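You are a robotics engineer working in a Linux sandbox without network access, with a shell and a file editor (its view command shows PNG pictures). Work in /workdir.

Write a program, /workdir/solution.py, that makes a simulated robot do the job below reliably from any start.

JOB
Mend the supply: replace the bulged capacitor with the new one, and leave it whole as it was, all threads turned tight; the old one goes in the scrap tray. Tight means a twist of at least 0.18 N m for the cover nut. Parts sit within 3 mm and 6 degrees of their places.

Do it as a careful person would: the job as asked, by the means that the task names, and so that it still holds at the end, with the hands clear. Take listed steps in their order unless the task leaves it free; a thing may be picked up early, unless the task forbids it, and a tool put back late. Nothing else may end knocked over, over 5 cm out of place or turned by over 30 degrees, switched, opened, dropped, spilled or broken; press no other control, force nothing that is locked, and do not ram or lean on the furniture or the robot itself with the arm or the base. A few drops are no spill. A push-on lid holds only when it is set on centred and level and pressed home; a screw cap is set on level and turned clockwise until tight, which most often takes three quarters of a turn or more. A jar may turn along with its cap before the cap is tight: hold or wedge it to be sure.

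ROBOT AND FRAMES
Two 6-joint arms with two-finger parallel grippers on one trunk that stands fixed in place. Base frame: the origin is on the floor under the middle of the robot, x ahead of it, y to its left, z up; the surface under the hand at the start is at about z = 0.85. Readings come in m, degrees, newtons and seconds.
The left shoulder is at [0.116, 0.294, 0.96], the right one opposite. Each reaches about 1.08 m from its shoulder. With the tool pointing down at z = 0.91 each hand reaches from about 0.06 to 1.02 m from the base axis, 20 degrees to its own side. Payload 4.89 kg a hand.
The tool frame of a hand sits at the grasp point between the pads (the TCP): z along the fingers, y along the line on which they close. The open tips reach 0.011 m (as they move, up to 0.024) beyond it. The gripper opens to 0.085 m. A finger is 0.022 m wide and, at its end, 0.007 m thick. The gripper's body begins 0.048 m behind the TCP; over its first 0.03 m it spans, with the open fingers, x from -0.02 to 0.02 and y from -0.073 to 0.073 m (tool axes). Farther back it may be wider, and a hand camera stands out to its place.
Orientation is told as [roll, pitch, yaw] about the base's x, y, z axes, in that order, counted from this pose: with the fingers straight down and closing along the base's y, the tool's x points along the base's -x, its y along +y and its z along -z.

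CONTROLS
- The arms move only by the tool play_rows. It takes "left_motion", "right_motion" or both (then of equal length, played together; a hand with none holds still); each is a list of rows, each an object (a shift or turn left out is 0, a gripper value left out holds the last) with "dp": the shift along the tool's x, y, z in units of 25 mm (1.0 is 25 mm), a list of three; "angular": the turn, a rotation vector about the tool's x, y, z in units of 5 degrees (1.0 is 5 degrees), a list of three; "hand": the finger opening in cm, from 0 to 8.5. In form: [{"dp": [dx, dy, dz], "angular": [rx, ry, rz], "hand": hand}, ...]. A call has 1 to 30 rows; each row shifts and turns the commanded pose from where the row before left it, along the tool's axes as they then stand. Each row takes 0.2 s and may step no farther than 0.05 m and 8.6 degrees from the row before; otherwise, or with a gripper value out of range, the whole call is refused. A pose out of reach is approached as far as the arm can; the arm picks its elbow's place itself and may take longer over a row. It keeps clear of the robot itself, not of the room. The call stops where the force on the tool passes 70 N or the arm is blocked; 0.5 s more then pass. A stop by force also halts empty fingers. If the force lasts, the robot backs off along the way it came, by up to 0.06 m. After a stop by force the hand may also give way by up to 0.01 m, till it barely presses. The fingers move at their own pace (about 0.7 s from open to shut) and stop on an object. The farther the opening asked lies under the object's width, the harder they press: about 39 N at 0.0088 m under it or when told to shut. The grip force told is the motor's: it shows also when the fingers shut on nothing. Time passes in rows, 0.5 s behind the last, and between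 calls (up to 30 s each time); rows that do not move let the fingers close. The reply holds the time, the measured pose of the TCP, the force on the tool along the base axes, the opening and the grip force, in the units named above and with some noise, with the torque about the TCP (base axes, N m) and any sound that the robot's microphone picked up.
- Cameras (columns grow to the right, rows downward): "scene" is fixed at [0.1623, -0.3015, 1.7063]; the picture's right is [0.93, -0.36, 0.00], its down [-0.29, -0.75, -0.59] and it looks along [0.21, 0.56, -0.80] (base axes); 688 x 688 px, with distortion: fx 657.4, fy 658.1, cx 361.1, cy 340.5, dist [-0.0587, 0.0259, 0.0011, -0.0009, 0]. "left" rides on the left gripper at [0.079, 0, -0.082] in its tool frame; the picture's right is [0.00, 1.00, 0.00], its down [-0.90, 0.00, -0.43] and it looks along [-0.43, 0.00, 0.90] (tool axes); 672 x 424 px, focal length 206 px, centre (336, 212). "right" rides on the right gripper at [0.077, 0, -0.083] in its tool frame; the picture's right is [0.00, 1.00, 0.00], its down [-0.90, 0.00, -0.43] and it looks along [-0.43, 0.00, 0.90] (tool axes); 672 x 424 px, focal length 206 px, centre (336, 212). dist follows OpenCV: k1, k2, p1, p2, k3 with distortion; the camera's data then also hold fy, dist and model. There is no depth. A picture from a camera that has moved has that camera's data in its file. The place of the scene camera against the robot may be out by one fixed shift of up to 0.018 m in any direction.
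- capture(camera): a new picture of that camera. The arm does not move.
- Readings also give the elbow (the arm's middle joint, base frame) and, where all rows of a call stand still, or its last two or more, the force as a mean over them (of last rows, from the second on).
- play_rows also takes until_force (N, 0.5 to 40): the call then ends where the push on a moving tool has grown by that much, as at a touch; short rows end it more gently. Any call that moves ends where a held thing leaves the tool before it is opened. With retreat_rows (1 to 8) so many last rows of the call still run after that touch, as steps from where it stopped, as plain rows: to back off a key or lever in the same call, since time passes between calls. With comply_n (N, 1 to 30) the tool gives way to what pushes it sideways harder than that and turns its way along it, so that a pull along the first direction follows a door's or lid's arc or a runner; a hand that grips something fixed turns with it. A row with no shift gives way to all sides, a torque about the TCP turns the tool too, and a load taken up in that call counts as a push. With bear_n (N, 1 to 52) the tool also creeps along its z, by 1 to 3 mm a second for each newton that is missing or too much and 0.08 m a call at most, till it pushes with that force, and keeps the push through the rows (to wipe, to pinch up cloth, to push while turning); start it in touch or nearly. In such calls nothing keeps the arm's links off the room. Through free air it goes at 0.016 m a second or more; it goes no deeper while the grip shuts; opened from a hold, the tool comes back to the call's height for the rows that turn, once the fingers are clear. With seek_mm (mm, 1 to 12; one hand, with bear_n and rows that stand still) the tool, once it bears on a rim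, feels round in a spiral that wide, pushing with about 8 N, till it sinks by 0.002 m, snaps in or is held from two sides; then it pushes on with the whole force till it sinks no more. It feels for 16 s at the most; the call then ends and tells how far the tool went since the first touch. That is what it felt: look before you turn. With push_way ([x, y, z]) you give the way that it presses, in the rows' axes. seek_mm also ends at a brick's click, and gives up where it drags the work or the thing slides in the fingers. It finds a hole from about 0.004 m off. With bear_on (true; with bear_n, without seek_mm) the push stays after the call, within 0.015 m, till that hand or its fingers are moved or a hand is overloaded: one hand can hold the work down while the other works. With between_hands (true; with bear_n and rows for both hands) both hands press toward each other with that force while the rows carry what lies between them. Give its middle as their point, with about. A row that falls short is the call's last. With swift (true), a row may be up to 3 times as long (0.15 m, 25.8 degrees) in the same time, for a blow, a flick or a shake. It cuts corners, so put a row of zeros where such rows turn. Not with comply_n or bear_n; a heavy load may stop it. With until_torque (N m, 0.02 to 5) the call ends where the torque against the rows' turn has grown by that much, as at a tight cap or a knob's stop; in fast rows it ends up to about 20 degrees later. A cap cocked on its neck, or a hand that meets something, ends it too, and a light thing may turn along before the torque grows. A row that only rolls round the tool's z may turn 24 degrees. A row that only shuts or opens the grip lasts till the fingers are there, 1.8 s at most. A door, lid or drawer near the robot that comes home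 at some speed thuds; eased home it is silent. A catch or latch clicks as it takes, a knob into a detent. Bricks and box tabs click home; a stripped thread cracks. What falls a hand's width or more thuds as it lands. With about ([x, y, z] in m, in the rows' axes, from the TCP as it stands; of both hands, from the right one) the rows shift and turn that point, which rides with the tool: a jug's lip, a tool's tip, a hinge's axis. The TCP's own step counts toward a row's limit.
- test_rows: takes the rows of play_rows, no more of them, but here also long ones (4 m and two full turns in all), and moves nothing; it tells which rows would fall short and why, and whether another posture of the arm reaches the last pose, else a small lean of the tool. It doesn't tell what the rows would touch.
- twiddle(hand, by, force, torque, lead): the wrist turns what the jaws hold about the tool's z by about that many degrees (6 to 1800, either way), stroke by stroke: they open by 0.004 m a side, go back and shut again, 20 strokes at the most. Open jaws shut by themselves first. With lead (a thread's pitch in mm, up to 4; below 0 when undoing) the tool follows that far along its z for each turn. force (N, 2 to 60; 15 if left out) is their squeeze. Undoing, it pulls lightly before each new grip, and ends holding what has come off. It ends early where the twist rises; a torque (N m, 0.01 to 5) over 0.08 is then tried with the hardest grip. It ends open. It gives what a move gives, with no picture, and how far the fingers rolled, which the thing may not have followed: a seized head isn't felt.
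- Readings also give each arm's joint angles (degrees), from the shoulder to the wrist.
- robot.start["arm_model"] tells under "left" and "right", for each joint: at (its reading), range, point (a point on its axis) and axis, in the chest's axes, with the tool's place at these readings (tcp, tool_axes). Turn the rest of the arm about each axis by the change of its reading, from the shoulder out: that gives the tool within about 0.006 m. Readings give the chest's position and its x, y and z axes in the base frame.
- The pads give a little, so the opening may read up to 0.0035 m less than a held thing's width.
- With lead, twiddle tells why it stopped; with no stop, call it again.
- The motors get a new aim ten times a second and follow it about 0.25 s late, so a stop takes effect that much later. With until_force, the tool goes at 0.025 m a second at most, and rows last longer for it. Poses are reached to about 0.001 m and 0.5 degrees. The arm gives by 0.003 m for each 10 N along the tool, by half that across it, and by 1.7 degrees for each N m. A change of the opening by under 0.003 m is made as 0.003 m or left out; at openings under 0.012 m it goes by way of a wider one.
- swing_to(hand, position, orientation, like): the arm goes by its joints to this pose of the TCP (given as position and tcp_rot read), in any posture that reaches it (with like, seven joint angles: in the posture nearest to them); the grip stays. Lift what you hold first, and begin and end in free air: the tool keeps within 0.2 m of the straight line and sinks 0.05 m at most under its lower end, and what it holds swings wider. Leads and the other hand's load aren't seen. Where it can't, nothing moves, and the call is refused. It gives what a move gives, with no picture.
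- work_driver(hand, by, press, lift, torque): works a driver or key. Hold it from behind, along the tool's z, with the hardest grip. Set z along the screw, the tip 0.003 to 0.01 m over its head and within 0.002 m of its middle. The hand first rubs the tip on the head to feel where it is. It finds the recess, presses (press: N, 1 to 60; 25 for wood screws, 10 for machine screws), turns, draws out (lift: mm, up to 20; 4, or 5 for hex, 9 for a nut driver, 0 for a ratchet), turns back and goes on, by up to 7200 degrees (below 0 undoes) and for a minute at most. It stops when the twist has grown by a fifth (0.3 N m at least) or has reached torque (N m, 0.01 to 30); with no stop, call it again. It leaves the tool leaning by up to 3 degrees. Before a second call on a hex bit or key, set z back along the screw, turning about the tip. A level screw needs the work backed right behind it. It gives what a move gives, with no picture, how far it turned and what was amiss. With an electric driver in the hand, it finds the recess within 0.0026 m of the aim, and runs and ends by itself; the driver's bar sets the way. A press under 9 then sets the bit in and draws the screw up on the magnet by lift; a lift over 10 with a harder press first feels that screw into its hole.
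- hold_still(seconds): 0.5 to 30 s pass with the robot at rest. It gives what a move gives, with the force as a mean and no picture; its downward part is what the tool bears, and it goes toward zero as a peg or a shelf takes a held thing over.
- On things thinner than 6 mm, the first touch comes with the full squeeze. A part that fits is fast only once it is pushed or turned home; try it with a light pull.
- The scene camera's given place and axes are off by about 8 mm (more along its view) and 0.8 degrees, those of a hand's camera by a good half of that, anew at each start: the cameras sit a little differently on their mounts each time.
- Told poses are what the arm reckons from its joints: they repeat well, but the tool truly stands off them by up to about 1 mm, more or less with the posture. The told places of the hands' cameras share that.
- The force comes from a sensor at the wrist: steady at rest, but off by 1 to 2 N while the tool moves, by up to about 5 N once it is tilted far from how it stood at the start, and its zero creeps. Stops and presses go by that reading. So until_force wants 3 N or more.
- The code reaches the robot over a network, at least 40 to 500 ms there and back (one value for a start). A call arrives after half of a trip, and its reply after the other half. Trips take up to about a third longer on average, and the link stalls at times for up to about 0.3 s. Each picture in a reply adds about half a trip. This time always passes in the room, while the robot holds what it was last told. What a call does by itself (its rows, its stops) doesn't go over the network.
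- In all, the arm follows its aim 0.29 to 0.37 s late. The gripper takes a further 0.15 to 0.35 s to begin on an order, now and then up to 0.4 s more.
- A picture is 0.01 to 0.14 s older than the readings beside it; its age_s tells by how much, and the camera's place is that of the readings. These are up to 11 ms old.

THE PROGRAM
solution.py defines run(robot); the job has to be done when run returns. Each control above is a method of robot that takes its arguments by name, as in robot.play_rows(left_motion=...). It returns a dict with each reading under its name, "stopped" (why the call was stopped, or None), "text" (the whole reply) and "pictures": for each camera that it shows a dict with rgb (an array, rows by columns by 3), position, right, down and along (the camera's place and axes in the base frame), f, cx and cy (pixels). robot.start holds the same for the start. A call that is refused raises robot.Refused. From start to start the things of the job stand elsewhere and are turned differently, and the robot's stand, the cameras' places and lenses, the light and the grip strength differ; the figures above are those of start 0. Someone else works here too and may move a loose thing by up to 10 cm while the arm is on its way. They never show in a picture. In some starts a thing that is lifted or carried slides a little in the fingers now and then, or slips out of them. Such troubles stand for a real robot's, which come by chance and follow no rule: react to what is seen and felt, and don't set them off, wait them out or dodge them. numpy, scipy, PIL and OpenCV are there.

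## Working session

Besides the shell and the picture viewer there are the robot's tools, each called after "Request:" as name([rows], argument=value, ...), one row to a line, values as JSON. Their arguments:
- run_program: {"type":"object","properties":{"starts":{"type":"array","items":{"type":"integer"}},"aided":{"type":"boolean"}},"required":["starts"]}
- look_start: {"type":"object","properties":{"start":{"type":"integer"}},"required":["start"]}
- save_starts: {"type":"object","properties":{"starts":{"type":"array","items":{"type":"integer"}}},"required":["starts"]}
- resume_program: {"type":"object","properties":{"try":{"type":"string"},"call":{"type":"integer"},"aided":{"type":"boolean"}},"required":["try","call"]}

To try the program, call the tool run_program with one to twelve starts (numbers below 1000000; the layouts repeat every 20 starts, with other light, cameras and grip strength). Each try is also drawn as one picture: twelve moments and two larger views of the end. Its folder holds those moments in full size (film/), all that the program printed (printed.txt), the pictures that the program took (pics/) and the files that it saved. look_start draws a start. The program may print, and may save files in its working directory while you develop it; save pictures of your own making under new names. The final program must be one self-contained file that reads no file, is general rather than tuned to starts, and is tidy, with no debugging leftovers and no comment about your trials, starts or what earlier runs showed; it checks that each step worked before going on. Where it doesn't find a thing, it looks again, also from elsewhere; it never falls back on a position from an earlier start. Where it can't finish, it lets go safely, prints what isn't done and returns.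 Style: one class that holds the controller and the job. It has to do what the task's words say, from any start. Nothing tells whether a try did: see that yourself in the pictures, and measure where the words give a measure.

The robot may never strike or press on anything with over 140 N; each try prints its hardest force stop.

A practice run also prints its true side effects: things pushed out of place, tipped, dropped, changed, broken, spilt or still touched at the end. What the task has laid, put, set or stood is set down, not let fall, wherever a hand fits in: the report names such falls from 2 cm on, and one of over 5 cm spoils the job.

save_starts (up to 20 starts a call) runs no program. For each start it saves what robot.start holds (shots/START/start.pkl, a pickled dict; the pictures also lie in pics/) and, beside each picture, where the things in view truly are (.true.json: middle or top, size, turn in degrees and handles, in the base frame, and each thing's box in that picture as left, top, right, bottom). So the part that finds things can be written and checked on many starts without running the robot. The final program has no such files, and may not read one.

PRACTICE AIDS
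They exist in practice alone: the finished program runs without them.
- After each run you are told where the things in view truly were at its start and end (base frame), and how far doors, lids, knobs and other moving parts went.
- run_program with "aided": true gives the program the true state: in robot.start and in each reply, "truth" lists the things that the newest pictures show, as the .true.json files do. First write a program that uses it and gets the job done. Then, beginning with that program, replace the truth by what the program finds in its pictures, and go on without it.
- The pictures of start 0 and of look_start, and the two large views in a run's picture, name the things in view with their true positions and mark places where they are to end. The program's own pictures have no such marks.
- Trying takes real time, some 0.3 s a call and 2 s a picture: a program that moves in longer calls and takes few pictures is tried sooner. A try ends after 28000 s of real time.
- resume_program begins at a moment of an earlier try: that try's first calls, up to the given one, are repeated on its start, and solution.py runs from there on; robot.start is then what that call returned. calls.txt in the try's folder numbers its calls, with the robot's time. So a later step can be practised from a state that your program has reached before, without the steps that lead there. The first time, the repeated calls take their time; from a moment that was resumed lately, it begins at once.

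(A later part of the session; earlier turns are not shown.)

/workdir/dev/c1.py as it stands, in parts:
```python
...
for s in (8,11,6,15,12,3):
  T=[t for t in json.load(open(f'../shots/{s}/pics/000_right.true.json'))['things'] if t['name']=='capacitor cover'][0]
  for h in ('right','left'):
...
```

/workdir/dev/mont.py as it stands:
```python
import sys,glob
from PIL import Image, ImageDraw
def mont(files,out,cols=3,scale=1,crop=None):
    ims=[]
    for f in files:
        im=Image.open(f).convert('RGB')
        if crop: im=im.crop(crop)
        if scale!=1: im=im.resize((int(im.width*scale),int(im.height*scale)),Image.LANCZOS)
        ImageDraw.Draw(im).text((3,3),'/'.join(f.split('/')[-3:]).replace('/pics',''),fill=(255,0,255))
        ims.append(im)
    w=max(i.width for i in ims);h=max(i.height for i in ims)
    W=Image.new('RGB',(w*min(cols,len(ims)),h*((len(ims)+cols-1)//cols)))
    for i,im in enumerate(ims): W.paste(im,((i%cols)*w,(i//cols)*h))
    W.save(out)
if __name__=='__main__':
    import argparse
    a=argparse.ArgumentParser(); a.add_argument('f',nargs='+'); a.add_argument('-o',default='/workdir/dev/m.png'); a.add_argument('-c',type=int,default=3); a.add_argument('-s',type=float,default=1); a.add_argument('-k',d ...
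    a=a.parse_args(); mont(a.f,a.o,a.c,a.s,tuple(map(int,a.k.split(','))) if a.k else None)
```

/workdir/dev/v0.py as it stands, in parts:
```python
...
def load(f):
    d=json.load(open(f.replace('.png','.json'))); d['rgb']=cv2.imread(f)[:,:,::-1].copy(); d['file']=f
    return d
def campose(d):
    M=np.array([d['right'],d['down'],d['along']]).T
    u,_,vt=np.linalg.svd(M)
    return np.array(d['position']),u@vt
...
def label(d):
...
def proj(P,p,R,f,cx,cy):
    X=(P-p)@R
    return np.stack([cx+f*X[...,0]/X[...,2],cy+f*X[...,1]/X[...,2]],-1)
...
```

View /workdir/dev/m.png

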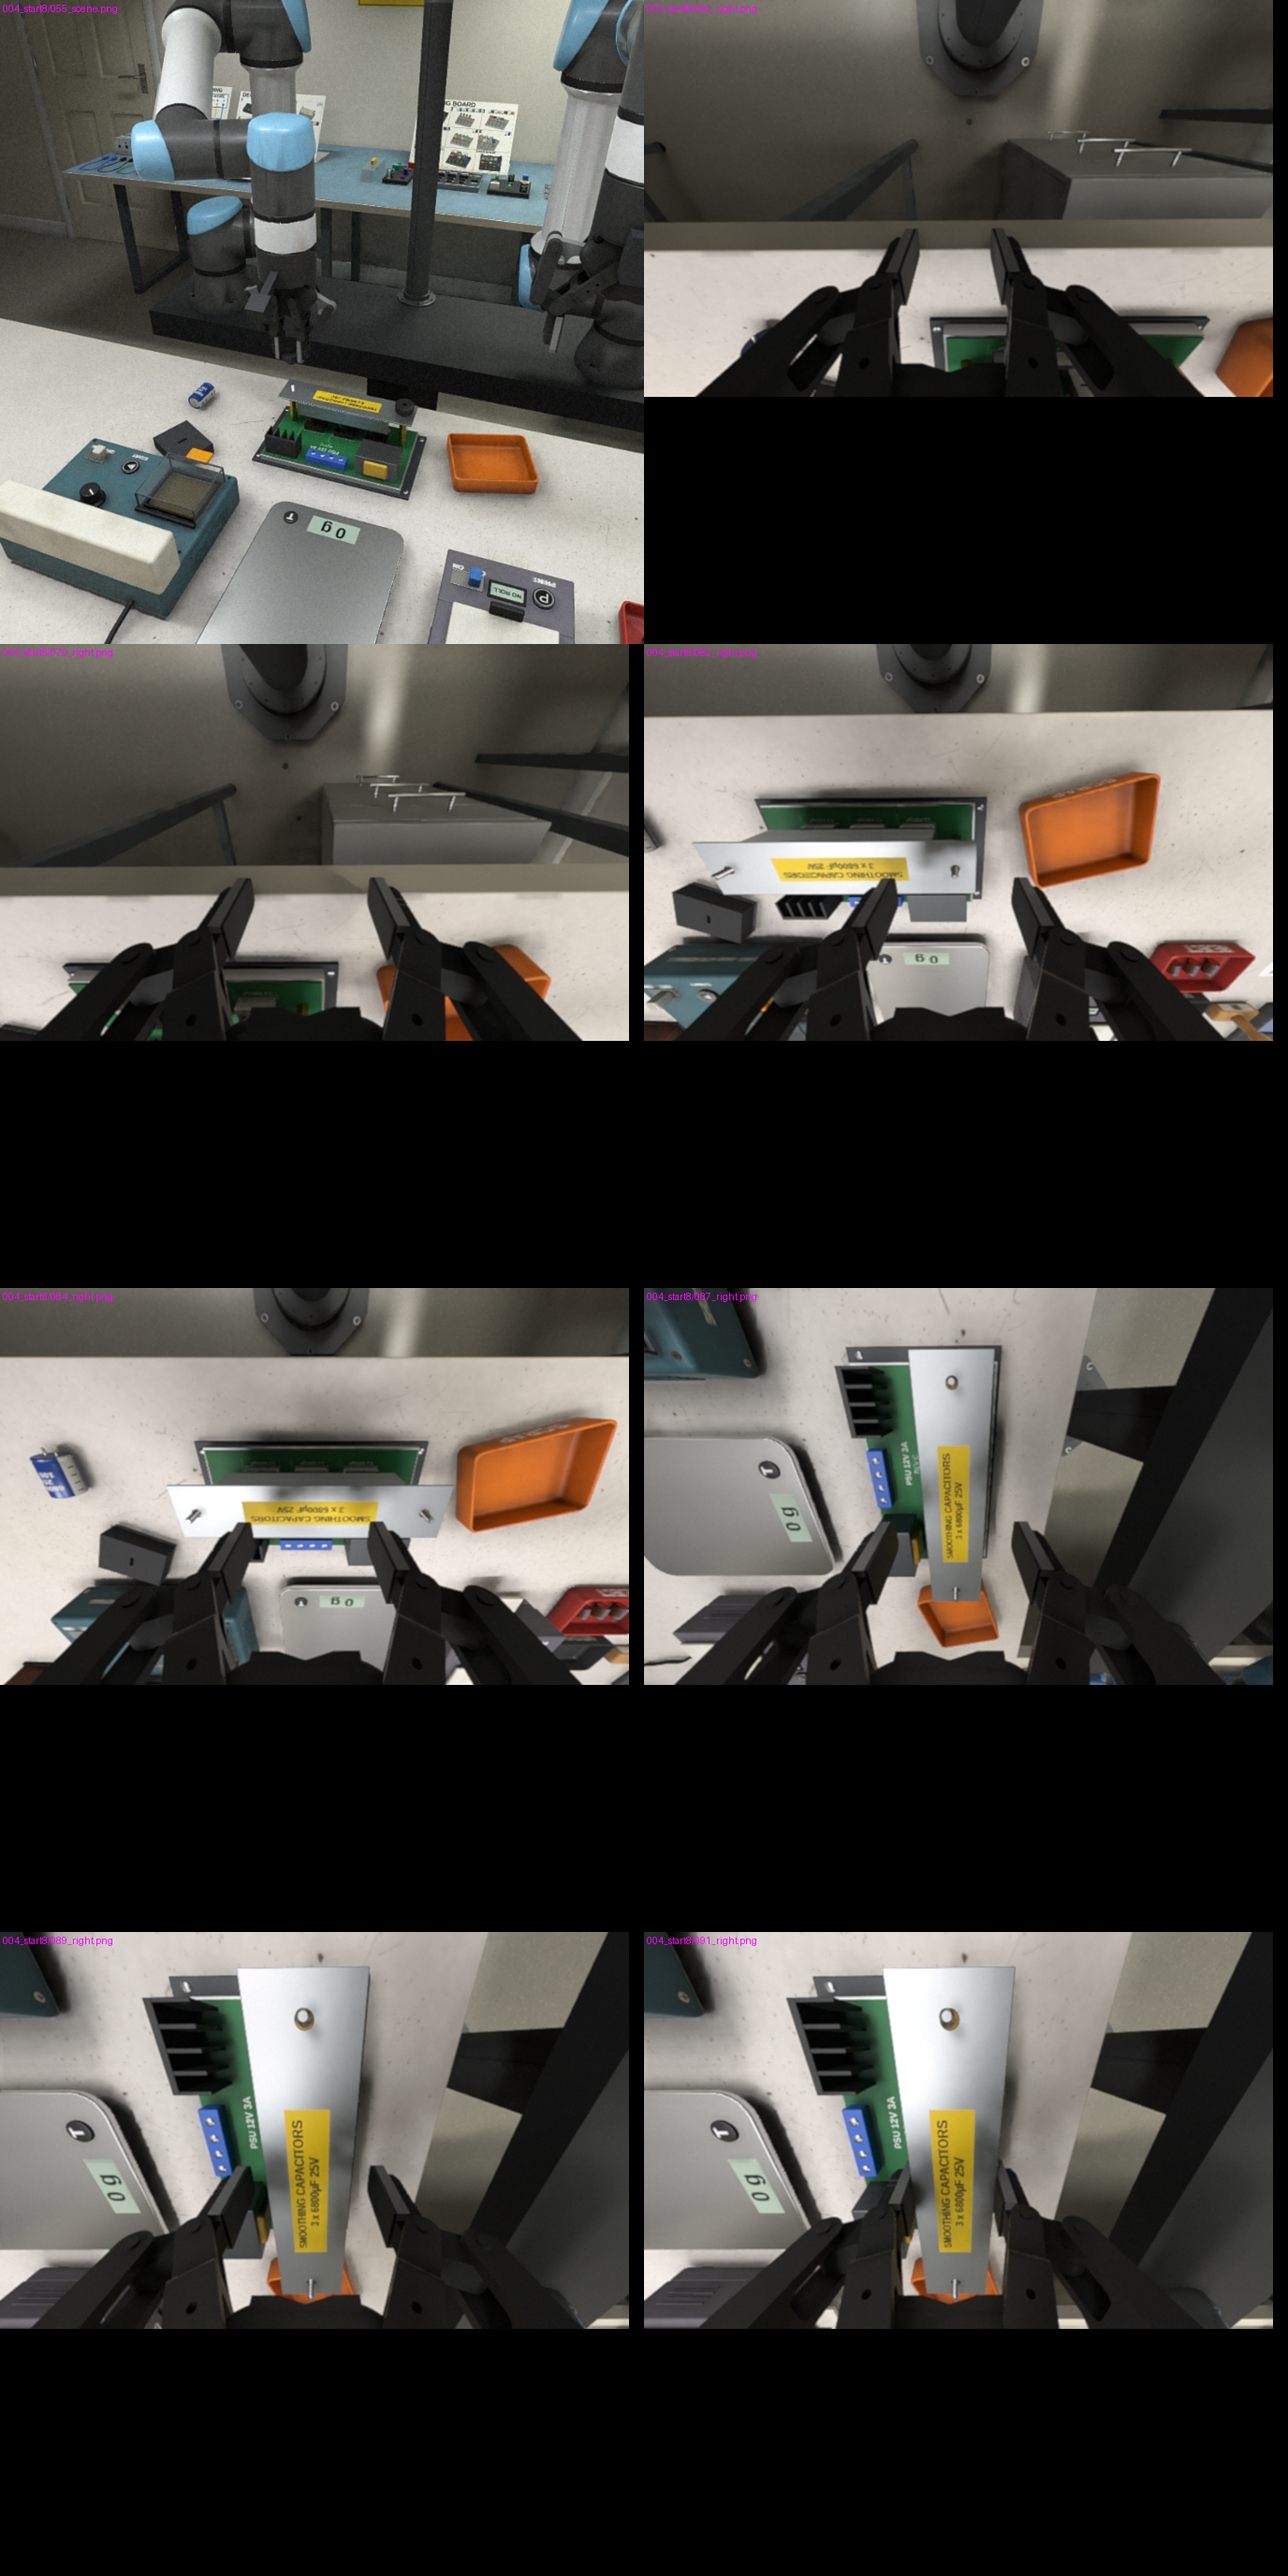

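```bash
cd /workdir; python3 dev/mont.py runs/004_start8/pics/{103,107,112}_right.png runs/005_start8/pics/{121,137,139}_right.png runs/006_start8/pics/{161,170,176}_right.png runs/006_start8/pics/{175,179,186}_left.png -c 3 -k 136,0,536,330
```

```text
(no output)
```

View /workdir/dev/m.png

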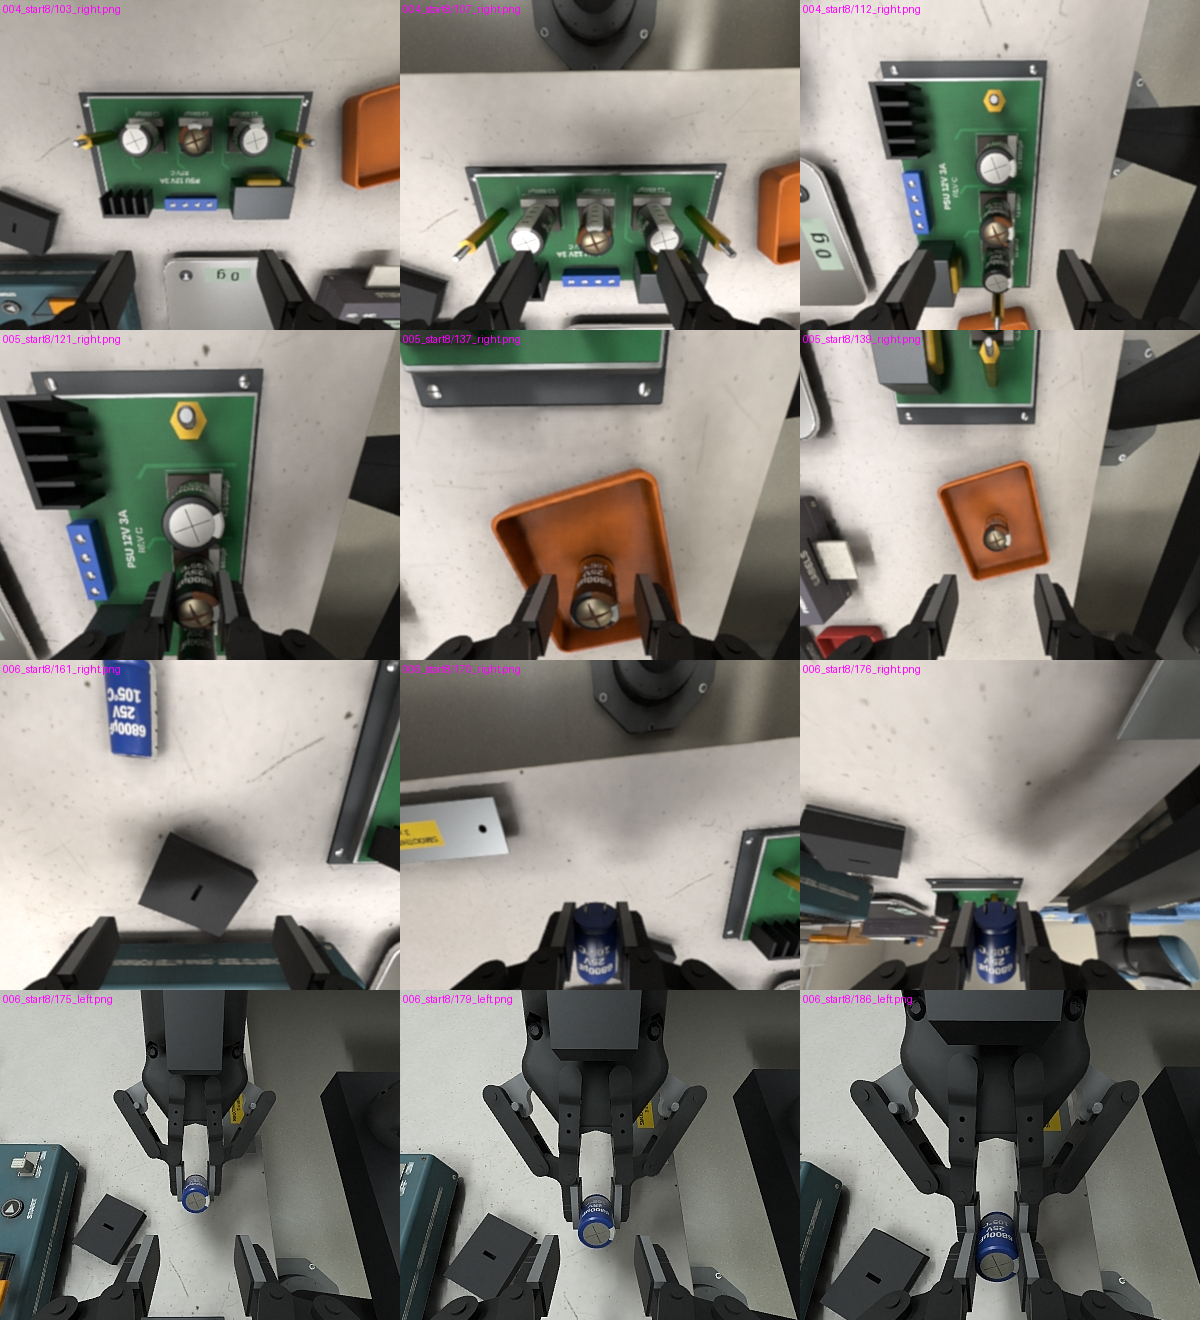

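```bash
cd /workdir; python3 dev/mont.py runs/003_start8/pics/{037,042,048,053}_right.png runs/006_start8/pics/{186,192}_left.png runs/007_start8/pics/{202,204}_left.png -c 4 -k 276,205,396,335 -s 3
```

```text
(no output)
```

View /workdir/dev/m.png

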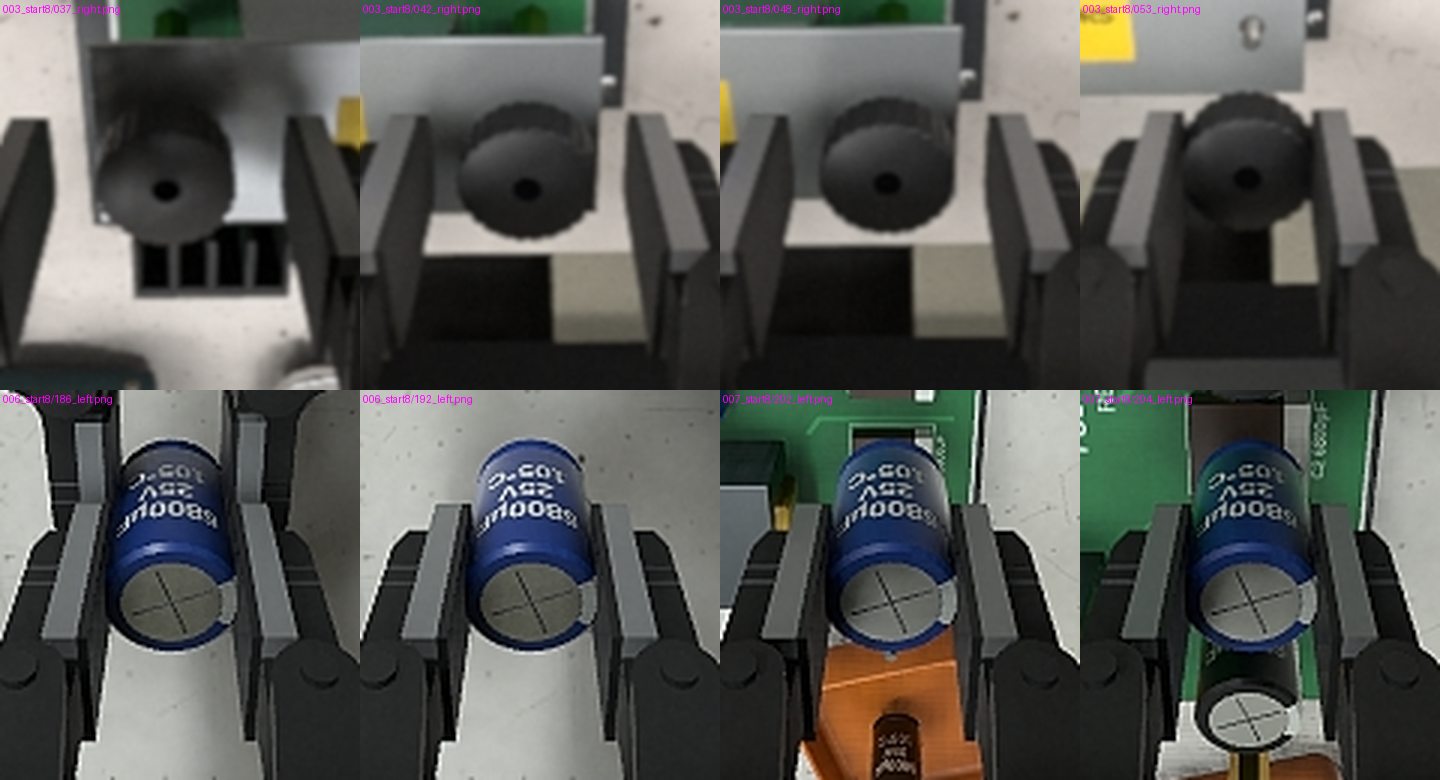

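```bash
cd /workdir; cat > dev/o1.py <<'EOF'
from v0 import *
from PIL import Image
out=[]
for s in range(20):
    d=load(f'../shots/{s}/pics/000_right.png'); p,R=campose(d)
    TT={}
    for c in ('scene','right','left'):
        for t in json.load(open(f'../shots/{s}/pics/000_{c}.true.json'))['things']: TT[t['name']]=t
    C=np.array(TT['capacitor cover']['centre']); n=TT.get('new capacitor')
    print(s,C[:2],None if n is None else (np.round(np.array(n['centre'])-C,3)[:2],n['yaw']), np.round(np.array(TT['scrap tray']['top'])-C,3)[:2] if 'scrap tray' in TT else None, [k for k in TT if 'foam' in k or 'hold' in k or 'bulg' in k])
    X,Y=np.meshgrid(C[0]+np.arange(-.13,.2,.002),C[1]+np.arange(-.7,.2,.002),indexing='ij')
    uv=proj(np.stack([X,Y,X*0+.85],-1),p,R,d['f'],d['cx']-.5,d['cy']-.5).astype(np.float32)
    o=cv2.remap(d['rgb'],uv[...,0],uv[...,1],cv2.INTER_LINEAR); cv2.putText(o,str(s),(5,20),0,.6,(255,0,255),2); out.append(o)
out.append(o*0)
Image.fromarray(np.vstack([np.hstack(out[i:i+3]) for i in range(0,21,3)])).save('m2.png')
EOF
cd dev; python3 o1.py
```

```text
0 [0.366 0.06 ] (array([-0.082, -0.106]), -28.0) [0.062 0.221] []
1 [ 0.416 -0.04 ] (array([-0.087, -0.079]), -139.0) [0.073 0.231] ['bulged capacitor', 'small foam holder']
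2 [0.416 0.06 ] (array([ 0.082, -0.2  ]), -98.0) [0.016 0.222] ['bulged capacitor', 'small foam holder']
3 [ 0.466 -0.04 ] (array([-0.075, -0.035]), -80.0) [0.047 0.179] ['bulged capacitor', 'small foam holder']Traceback (most recent call last):
  File "/workdir/dev/o1.py", line 10, in <module>
    print(s,C[:2],None if n is None else (np.round(np.array(n['centre'])-C,3)[:2],n['yaw']), np.round(np.array(TT['scrap tray']['top'])-C,3)[:2] if 'scrap tray' in TT else None, [k for k in TT if 'foam' in k or 'hold' in k or 'bulg' in k])
                                                                                                               ~~~~~~~~~~~~~~~~^^^^^^^
KeyError: 'top'
```

View /workdir/dev/m2.png

```text
The path /workdir/dev/m2.png does not exist. Please provide a valid path.
```

```bash
cd /workdir/dev; sed -i "s/np.array(TT\['scrap tray'\]\['top'\])/np.array(TT['scrap tray'].get('top',TT['scrap tray'].get('centre')))/; s/\[k for k in TT if 'foam' in k or 'hold' in k or 'bulg' in k\]/[(k[:8],np.round(np.array(TT[k]['centre'])-C,3)[:2].tolist()) for k in TT if 'foam' in k or 'bulg' in k]/" o1.py; python3 o1.py; grep -o '"small foam holder[^}]*}' ../shots/1/pics/*.true.json | head -1
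```

```text
0 [0.366 0.06 ] (array([-0.082, -0.106]), -28.0) [0.062 0.221] []
1 [ 0.416 -0.04 ] (array([-0.087, -0.079]), -139.0) [0.073 0.231] [('bulged c', [0.0, 0.0]), ('small fo', [0.081, -0.186])]
2 [0.416 0.06 ] (array([ 0.082, -0.2  ]), -98.0) [0.016 0.222] [('bulged c', [0.0, 0.0]), ('small fo', [0.027, -0.209])]
3 [ 0.466 -0.04 ] (array([-0.075, -0.035]), -80.0) [0.047 0.179] [('bulged c', [0.0, 0.0]), ('small fo', [0.023, -0.214])]
4 [ 0.416 -0.04 ] (array([-0.073, -0.138]), -16.0) [0.056 0.185] [('bulged c', [0.0, 0.0])]
5 [ 0.466 -0.04 ] (array([ 0.101, -0.148]), -77.0) [0.03  0.201] [('bulged c', [0.0, 0.0]), ('small fo', [0.028, -0.208])]
6 [0.316 0.06 ] (array([-0.066, -0.102]), -135.0) [0.042 0.251] [('bulged c', [0.0, 0.0])]
7 [0.366 0.01 ] (array([ 0.003, -0.223]), -53.0) [-0.018  0.235] [('bulged c', [0.0, 0.0])]
8 [0.466 0.01 ] (array([-0.01 , -0.244]), 175.0) [-0.003  0.206] [('bulged c', [0.0, 0.0]), ('small fo', [0.1, -0.212])]
9 [ 0.516 -0.04 ] (array([ 0.093, -0.164]), 147.0) [0.01  0.209] [('bulged c', [0.0, 0.0]), ('small fo', [-0.024, -0.198])]
10 [0.366 0.01 ] (array([-0.08 , -0.179]), -135.0) [-0.008  0.185] [('bulged c', [0.0, 0.0])]
11 [ 0.366 -0.04 ] (array([-0.021, -0.249]), 31.0) [-0.018  0.219] [('bulged c', [0.0, 0.0])]
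12 [ 0.416 -0.04 ] (array([ 0.099, -0.005]), 94.0) [0.018 0.251] [('bulged c', [0.0, 0.0]), ('small fo', [-0.044, -0.215])]
13 [ 0.416 -0.04 ] (array([ 0.102, -0.124]), -6.0) [0.011 0.236] [('bulged c', [0.0, 0.0])]
14 [ 0.466 -0.04 ] (array([ 0.077, -0.134]), -137.0) [0.058 0.209] [('bulged c', [0.0, 0.0]), ('small fo', [-0.022, -0.221])]
15 [ 0.516 -0.04 ] (array([ 0.065, -0.201]), -168.0) [-0.011  0.22 ] [('bulged c', [0.0, 0.0]), ('small fo', [-0.04, -0.231])]
16 [0.366 0.01 ] (array([ 0.032, -0.174]), 141.0) [0.024 0.213] [('bulged c', [0.0, 0.0])]
17 [0.366 0.01 ] (array([-0.042, -0.258]), 24.0) [0.058 0.217] []
18 [ 0.416 -0.04 ] (array([ 0.112, -0.137]), -150.0) [-0.006  0.21 ] [('small fo', [0.008, -0.176])]
19 [0.316 0.06 ] (array([-0.07 , -0.258]), -110.0) [0.007 0.182] [('bulged c', [0.0, 0.0])]
../shots/1/pics/000_left.true.json:"small foam holder", "centre": [0.497, -0.226, 0.86], "size": [0.07, 0.056, 0.02], "yaw": -96.0, "tilt": 0, "foot_top_z": [0.85, 0.87], "box": [54, 140, 114, 175]}
```

View /workdir/dev/m2.png

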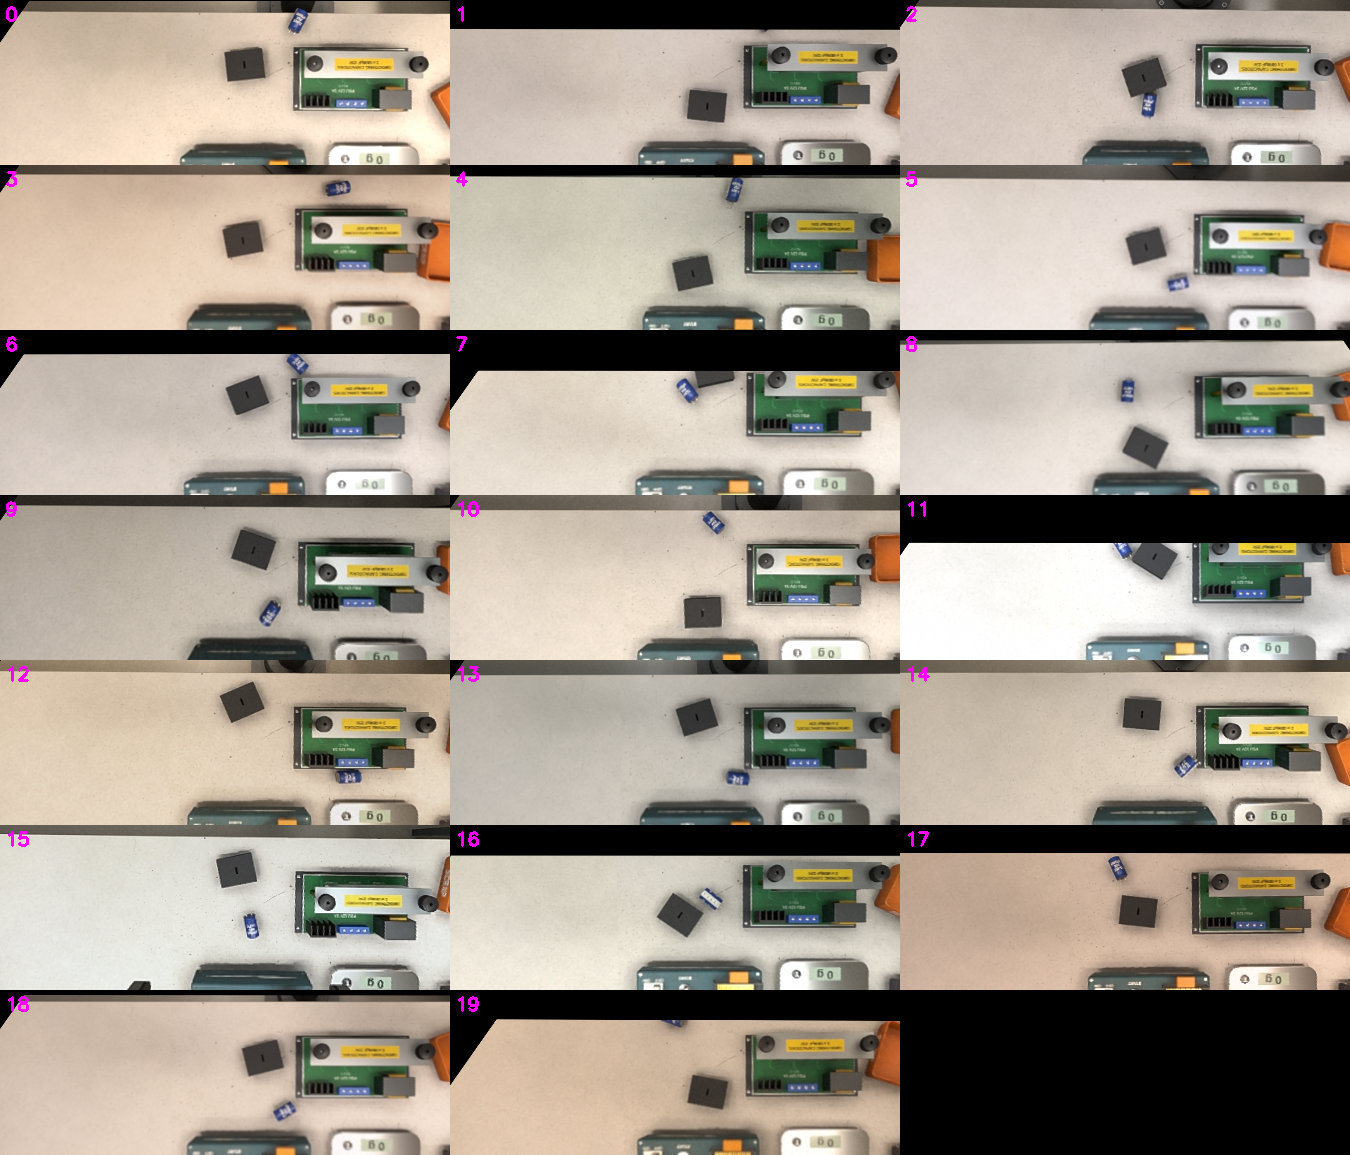

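```bash
cd /workdir/dev
cat > p1_head.py <<'EOF'
"""Replace the bulged capacitor of a power supply with two arms and their hand cameras."""
from types import SimpleNamespace

import cv2
import numpy as np
from scipy.ndimage import map_coordinates
from scipy.optimize import least_squares
from scipy.spatial.transform import Rotation

# Sizes of the parts in metres. The supply's frame lies in the middle of the label on the
# cover, with x toward the top of its lettering and y along the cover.
LABEL = np.array([0.0194, 0.095])
COVER = np.array([0.044, 0.194, 0.024])
COVER_HEIGHT = 0.070
STUDS = (-0.082, 0.082)
SOCKETS = (-0.046, 0.0, 0.046)
NUT_RADIUS, NUT_HEIGHT, NUT_BORE, NUT_PITCH = 0.013, 0.016, 0.0025, 0.0007
CAN_RADIUS, CAN_LENGTH, DISC_RADIUS, PIN_LENGTH = 0.0125, 0.040, 0.010, 0.007
CAN_TOP = -0.007
TRAY = np.array([0.110, 0.090, 0.026])
TIP = 0.0238

UP = np.array([0.0, 0.0, 1.0])
FINGERS_DOWN = np.diag([-1.0, 1.0, -1.0])
SIDE = {"left": 1, "right": -1}


def wrap(angle):
    return (angle + 180.0) % 360.0 - 180.0


def frame(position=(0, 0, 0), turn=(0, 0, 0)):
    """A 4 x 4 pose from a position and a rotation vector in degrees."""
    pose = np.eye(4)
    pose[:3, :3] = Rotation.from_rotvec(np.array(turn, float), degrees=True).as_matrix()
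    pose[:3, 3] = position
    return pose


def tool_pose(position, yaw, lean=(0, 0, 0)):
    """Fingers down, turned by yaw and then leant by a rotation vector."""
    pose = frame(position, lean) @ frame(turn=yaw * UP)
    pose[:3, :3] = pose[:3, :3] @ FINGERS_DOWN
    return pose


def yaw_and_lean(pose):
    """The inverse of tool_pose."""
    axis = np.cross(-UP, pose[:3, 2])
    sine = np.linalg.norm(axis)
    lean = axis / max(sine, 1e-12) * np.degrees(np.arctan2(sine, -pose[2, 2]))
    return bearing(-(frame(turn=-lean) @ pose)[:3, 0]), lean


def bearing(vector):
    return float(np.degrees(np.arctan2(vector[1], vector[0])))


def toward(angle):
    return np.array([np.cos(np.radians(angle)), np.sin(np.radians(angle)), 0.0])


def apply(pose, points):
    return np.asarray(points, float) @ pose[:3, :3].T + pose[:3, 3]


def raised(pose, height):
    return frame(height * UP) @ pose


def circle(radius, z=0.0, count=48):
    angle = np.arange(count) * 2 * np.pi / count
    return np.c_[radius * np.cos(angle), radius * np.sin(angle), np.full(count, z)]


def rectangle(size, z=0.0):
    return np.c_[np.array([[-1, -1], [1, -1], [1, 1], [-1, 1]]) * size[:2] / 2, np.full(4, z)]


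def project(view, points):
    local = (np.asarray(points, float) - view.pose[:3, 3]) @ view.pose[:3, :3]
    return view.centre + view.f * local[..., :2] / np.maximum(local[..., 2:], 1e-4)


def on_plane(view, pixels, height):
    flat = (np.asarray(pixels, float) - view.centre) / view.f
    ray = np.concatenate([flat, np.ones_like(flat[..., :1])], -1) @ view.pose[:3, :3].T
    return view.pose[:3, 3] + ray * (height - view.pose[2, 3]) / np.minimum(ray[..., 2:], -1e-3)


def sample(image, pixels):
    return map_coordinates(image, [pixels[..., 1], pixels[..., 0]], order=1, mode="nearest")


def fit_outlines(parts, guess, spread, reaches=(5, 3, 2, 2)):
    """Fit convex outlines to the edges of pictures.

    Each part is an image that is bright inside the outline and a function from the
    parameters to the pixels that the outline encloses. Spread is how far each parameter is
    expected to lie from its guess. Gives the parameters and, for each part, the share of
    its outline that lies on an edge.
    """
    guess, spread = np.array(guess, float), np.array(spread, float)
    scaled = np.zeros(len(guess))
    for reach in reaches:
        marks = [edge_marks(image, shape(guess + scaled * spread), reach) for image, shape in parts]
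        weight = np.concatenate([mark.weight for mark in marks])

        def misses(values):
            return np.concatenate([
                ((mark.blend @ shape(guess + values * spread) - mark.edge) * mark.normal).sum(1)
                for mark, (_, shape) in zip(marks, parts)])

        for softness in (reach / 2, reach / 3, reach / 4):
            miss = misses(scaled)
            slope = np.array([misses(scaled + 1e-3 * unit) - miss for unit in np.eye(len(guess))]) * 1e3
            weighted = slope * weight / (1 + (miss / softness) ** 2)
            scaled -= np.linalg.solve(weighted @ slope.T + np.eye(len(guess)), weighted @ miss + scaled)
    hits = (np.abs(misses(scaled)) < 0.8) & (weight > 0.1)
    ends = np.cumsum([len(mark.weight) for mark in marks])[:-1]
    return guess + scaled * spread, [float(part.mean()) for part in np.split(hits, ends)]


def edge_marks(image, pixels, reach):
    """Search across the hull of these pixels for the places where the image falls off."""
    hull = cv2.convexHull(pixels.astype(np.float32), returnPoints=False).ravel()
    after = np.roll(hull, -1)
    sides = pixels[after] - pixels[hull]
    lengths = np.linalg.norm(sides, axis=1) + 1e-9
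    ends = np.cumsum(lengths)
    count = int(np.clip(ends[-1] / 1.5, 16, 240))
    along = (np.arange(count) + 0.5) * ends[-1] / count
    side = np.searchsorted(ends, along)
    share = 1 - (ends[side] - along) / lengths[side]
    blend = np.zeros((count, len(pixels)))
    blend[np.arange(count), hull[side]] = 1 - share
    blend[np.arange(count), after[side]] += share
    points = blend @ pixels
    normal = sides[side][:, ::-1] * [1, -1] / lengths[side, None]
    normal *= np.sign(((points - points.mean(0)) * normal).sum(1))[:, None]
    steps = np.arange(-reach - 1.5, reach + 1.6, 0.25)
    profile = sample(image, points[:, None] + steps[:, None] * normal[:, None])
    fall, steps = np.maximum(profile[:, :-4] - profile[:, 4:], 0), steps[2:-2]
    peak = steps[4:-4][fall[:, 4:-4].argmax(1)]
    strength = fall[:, 4:-4].max(1)
    crest = np.maximum(fall - 0.5 * strength[:, None], 0) * (np.abs(steps - peak[:, None]) < 1.6)
    offset = (crest * steps).sum(1) / (crest.sum(1) + 1e-9)
    inside = ((points > 2) & (points < np.array(image.shape[::-1]) - 3)).all(1)
    weight = np.minimum(strength / max(np.percentile(strength, 75), 6.0), 1) ** 2 * inside
    return SimpleNamespace(blend=blend, normal=normal, weight=weight,
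                           edge=points + offset[:, None] * normal)


EOF
cat > t1.py <<'EOF'
exec(open('p1_head.py').read())
import v0, glob, json, time
np.set_printoptions(precision=2,suppress=True,linewidth=200)
def mk(f,mount=np.eye(4)):
    d=v0.load(f); p,R=v0.campose(d); T=np.eye(4); T[:3,:3]=R; T[:3,3]=p
    return SimpleNamespace(rgb=d['rgb'],told=T,pose=T@mount,f=d['f'],centre=np.array([d['cx']-.5,d['cy']-.5]),d=d)
def corners(v,mode):
    q=v0.label(v.d)
    if mode=='old': return q
    a=v.rgb.astype(np.float32)
    img={'B':-a[...,2],'Y':(a[...,0]+a[...,1])/2-a[...,2]}[mode]
    x,h=fit_outlines([(img,lambda x:x.reshape(4,2))],q.ravel(),[20]*8,(3,2,2))
    return x.reshape(4,2)
def calib(V,mode,free):
    Q=[]
    for v in V:
        q=corners(v,mode); W=on_plane(v,q,.92); c=W.mean(0); Q.append(q[np.argsort(np.arctan2(W[:,1]-c[1],W[:,0]-c[0]))])
    def res(x):
        M=frame(x[:3],x[3:6]); P=apply(frame(x[6:9],x[9]*UP),rectangle(LABEL+(x[10:12] if free else 0)))
        return np.concatenate([(project(SimpleNamespace(pose=v.told@M,f=v.f,centre=v.centre),P)-q).ravel() for v,q in zip(V,Q)])
    r=least_squares(res,np.r_[np.zeros(6),c,0,0,0],x_scale=[.001]*3+[.5]*3+[.001]*3+[.5,.001,.001])
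    return r.x,np.sqrt(np.mean(r.fun**2))
if __name__=='__main__':
  for mode in ('old','B','Y'):
    out=[]
    for s in (8,11,6,15,12,3):
      T=[t for t in json.load(open(f'../shots/{s}/pics/000_right.true.json'))['things'] if t['name']=='capacitor cover'][0]
      for h in ('right','left'):
        V=[mk(f) for f in sorted(glob.glob(f'../runs/014_start{s}/pics/*_{h}.png'))[1:]]
        x,rms=calib(V,mode,1); y,rms2=calib(V,mode,0)
        out.append(np.r_[rms,(x[8]-.92)*1e3,x[9],(x[10:]+LABEL)*1e3,rms2,(y[8]-.92)*1e3,y[9]])
    print(mode,np.mean(out,0),np.std(out,0))
EOF
python3 t1.py
```

```text
old [ 0.2   0.33 -0.04 19.46 95.12  0.22  0.5  -0.04] [0.03 0.46 0.08 0.21 0.35 0.03 0.46 0.08]
B [ 0.28  0.19 -0.04 19.4  95.22  0.29  0.47 -0.04] [0.09 0.53 0.1  0.17 0.35 0.08 0.47 0.1 ]
Y [ 0.16  0.2  -0.04 19.51 95.27  0.18  0.59 -0.03] [0.04 0.46 0.08 0.18 0.33 0.03 0.44 0.08]
```

```bash
cd /workdir/dev; python3 - <<'EOF'
import pickle,json
st=pickle.load(open('../shots/3/start.pkl','rb'))
print([k for k in st])
am=st['arm_model']; print(type(am), am.keys()); print(json.dumps(am['right'])[:1500]); print(json.dumps(am['left'])[:400])
for s in range(20):
    st=pickle.load(open(f'../shots/{s}/start.pkl','rb')); print(s,st['left_position'],st['right_position'],st['right_tcp_rot'][2],st['left_tcp_rot'][2],end=' | ')
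EOF
cat > o2.py <<'EOF'
exec(open('t1.py').read().split("if __name__")[0])
from PIL import Image
import pickle
M=frame([.00269,-.00089,.00482],[.45,-.13,.36])
out=[]
for f,z in (('../runs/005_start8/pics/142_right.png',.873),('../runs/005_start8/pics/144_right.png',.873),('../runs/004_start8/pics/103_right.png',.913),('../runs/014_start12/pics/003_right.png',.855)):
    v=mk(f,M if 'start8' in f else np.eye(4)); C=(.4657,.0097) if 'start8' in f else (.416,-.04)
    X,Y=np.meshgrid(C[0]+np.arange(-.05,.125,.0005),C[1]+np.arange(-.11,.11,.0005),indexing='ij')
    uv=project(v,np.stack([X,Y,X*0+z],-1)).astype(np.float32); o=cv2.remap(v.rgb,uv[...,0],uv[...,1],cv2.INTER_CUBIC)
    for k in range(0,350,20): o[k,:8]=(255,0,255)
    o[100,:30]=(255,0,0); out.append(o)
Image.fromarray(np.vstack([np.hstack(out[:2]),np.hstack(out[2:])])).save('m2.png')
EOF
python3 o2.py
```

```text
['stopped', 'text', 'time_s', 'left_position', 'left_tcp_rot', 'left_force', 'left_moment', 'left_grip_width', 'left_gripper_force', 'left_joint angles', 'left_elbow', 'right_position', 'right_tcp_rot', 'right_force', 'right_moment', 'right_grip_width', 'right_gripper_force', 'right_joint angles', 'right_elbow', 'chest position', 'chest axes', 'pictures', 'arm_model']
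<class 'dict'> dict_keys(['left', 'right'])
{"at": [8.0, -1.8, 0.0, 91.72, 89.9, 90.01, 8.02], "range": [[-170.0, 170.0], [-95.0, 112.0], [0.0, 0.0], [2.0, 164.0], [-66.0, 273.0], [-170.0, 170.0], [-175.0, 175.0]], "point": [[0.06, -0.42, 0.0], [0.0408, -0.2833, 0.0], [0.0408, -0.2833, 0.0], [0.0458, -0.4149, 0.4248], [0.434, -0.3604, 0.4253], [0.4163, -0.2346, 0.4253], [0.5153, -0.2207, 0.3253]], "axis": [[0.0, 0.0, 1.0], [-0.1392, 0.9903, 0.0], [0.0, 0.0, 0.0], [-0.1392, 0.9903, 0.0], [0.1392, -0.9903, 0.0], [-0.9903, -0.1392, 0.0004], [-0.0004, -0.0002, -1.0]], "slides": [false, false, false, false, false, false, false], "tcp": [0.5153, -0.2207, 0.1832], "tool_axes": [[-1.0, 0.0004, 0.0004], [0.0004, 1.0, -0.0002], [-0.0004, -0.0002, -1.0]]}
{"at": [4.56, -4.2, 0.01, 83.14, 78.95, 89.93, 4.42], "range": [[-170.0, 170.0], [-95.0, 112.0], [0.0, 0.0], [2.0, 164.0], [-66.0, 273.0], [-170.0, 170.0], [-175.0, 175.0]], "point": [[0.06, 0.42, 0.0], [0.049, 0.2824, 0.0], [0.049, 0.2824, 0.0], [0.0285, 0.4155, 0.4239], [0.412, 0.3849, 0.499], [0.4019, 0.2583, 0.499], [0.5015, 0.2502, 0.399]], "axis": [[0.0, 0.0, -1.0], [0.0795, 0.9968, 0.0], [0
0 [0.5764, 0.5018, 1.1649] [0.4681, -0.0747, 1.1868] 0.0 0.0 | 1 [0.4976, 0.2581, 1.1875] [0.5616, -0.2824, 1.1446] 0.0 0.0 | 2 [0.5578, 0.3339, 1.1676] [0.4673, -0.0826, 1.1723] 0.0 0.0 | 3 [0.5016, 0.25, 1.2171] [0.5153, -0.2208, 1.1431] 0.0 -0.2 | 4 [0.536, 0.1644, 1.1678] [0.5453, -0.3058, 1.2099] 0.1 0.0 | 5 [0.5207, 0.2062, 1.185] [0.5095, -0.2344, 1.2137] -0.2 0.0 | 6 [0.4969, 0.4067, 1.12] [0.4664, -0.0812, 1.1906] 0.0 0.0 | 7 [0.4745, 0.2983, 1.1724] [0.5324, -0.1744, 1.146] 0.1 0.0 | 8 [0.604, 0.292, 1.1592] [0.5765, -0.2732, 1.1524] -0.1 0.1 | 9 [0.5058, 0.2428, 1.1729] [0.518, -0.213, 1.1302] -0.1 0.1 | 10 [0.4969, 0.2589, 1.14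] [0.4613, -0.11, 1.2223] 0.0 0.0 | 11 [0.5418, 0.1419, 1.1473] [0.5574, -0.2328, 1.1719] 0.0 -0.1 | 12 [0.5068, 0.2394, 1.2189] [0.5043, -0.2442, 1.1695] -0.1 0.0 | 13 [0.5967, 0.212, 1.1206] [0.498, -0.2566, 1.1422] 0.1 0.0 | 14 [0.5005, 0.2521, 1.137] [0.4933, -0.2666, 1.134] -0.1 -0.1 | 15 [0.51, 0.232, 1.1201] [0.4945, -0.264, 1.1815] 0.0 -0.1 | 16 [0.5457, 0.2691, 1.1987] [0.5194, -0.21, 1.1614] 0.0 0.0 | 17 [0.5275, 0.1895, 1.1889] [0.5251, -0.1952, 1.1927] 0.0 0.0 | 18 [0.5197, 0.2092, 1.1838] [0.5207, -0.2074, 1.1674] -0.1 0.0 | 19 [0.493, 0.3544, 1.1889] [0.4685, -0.0734, 1.1618] -0.3 0.0 | 
```

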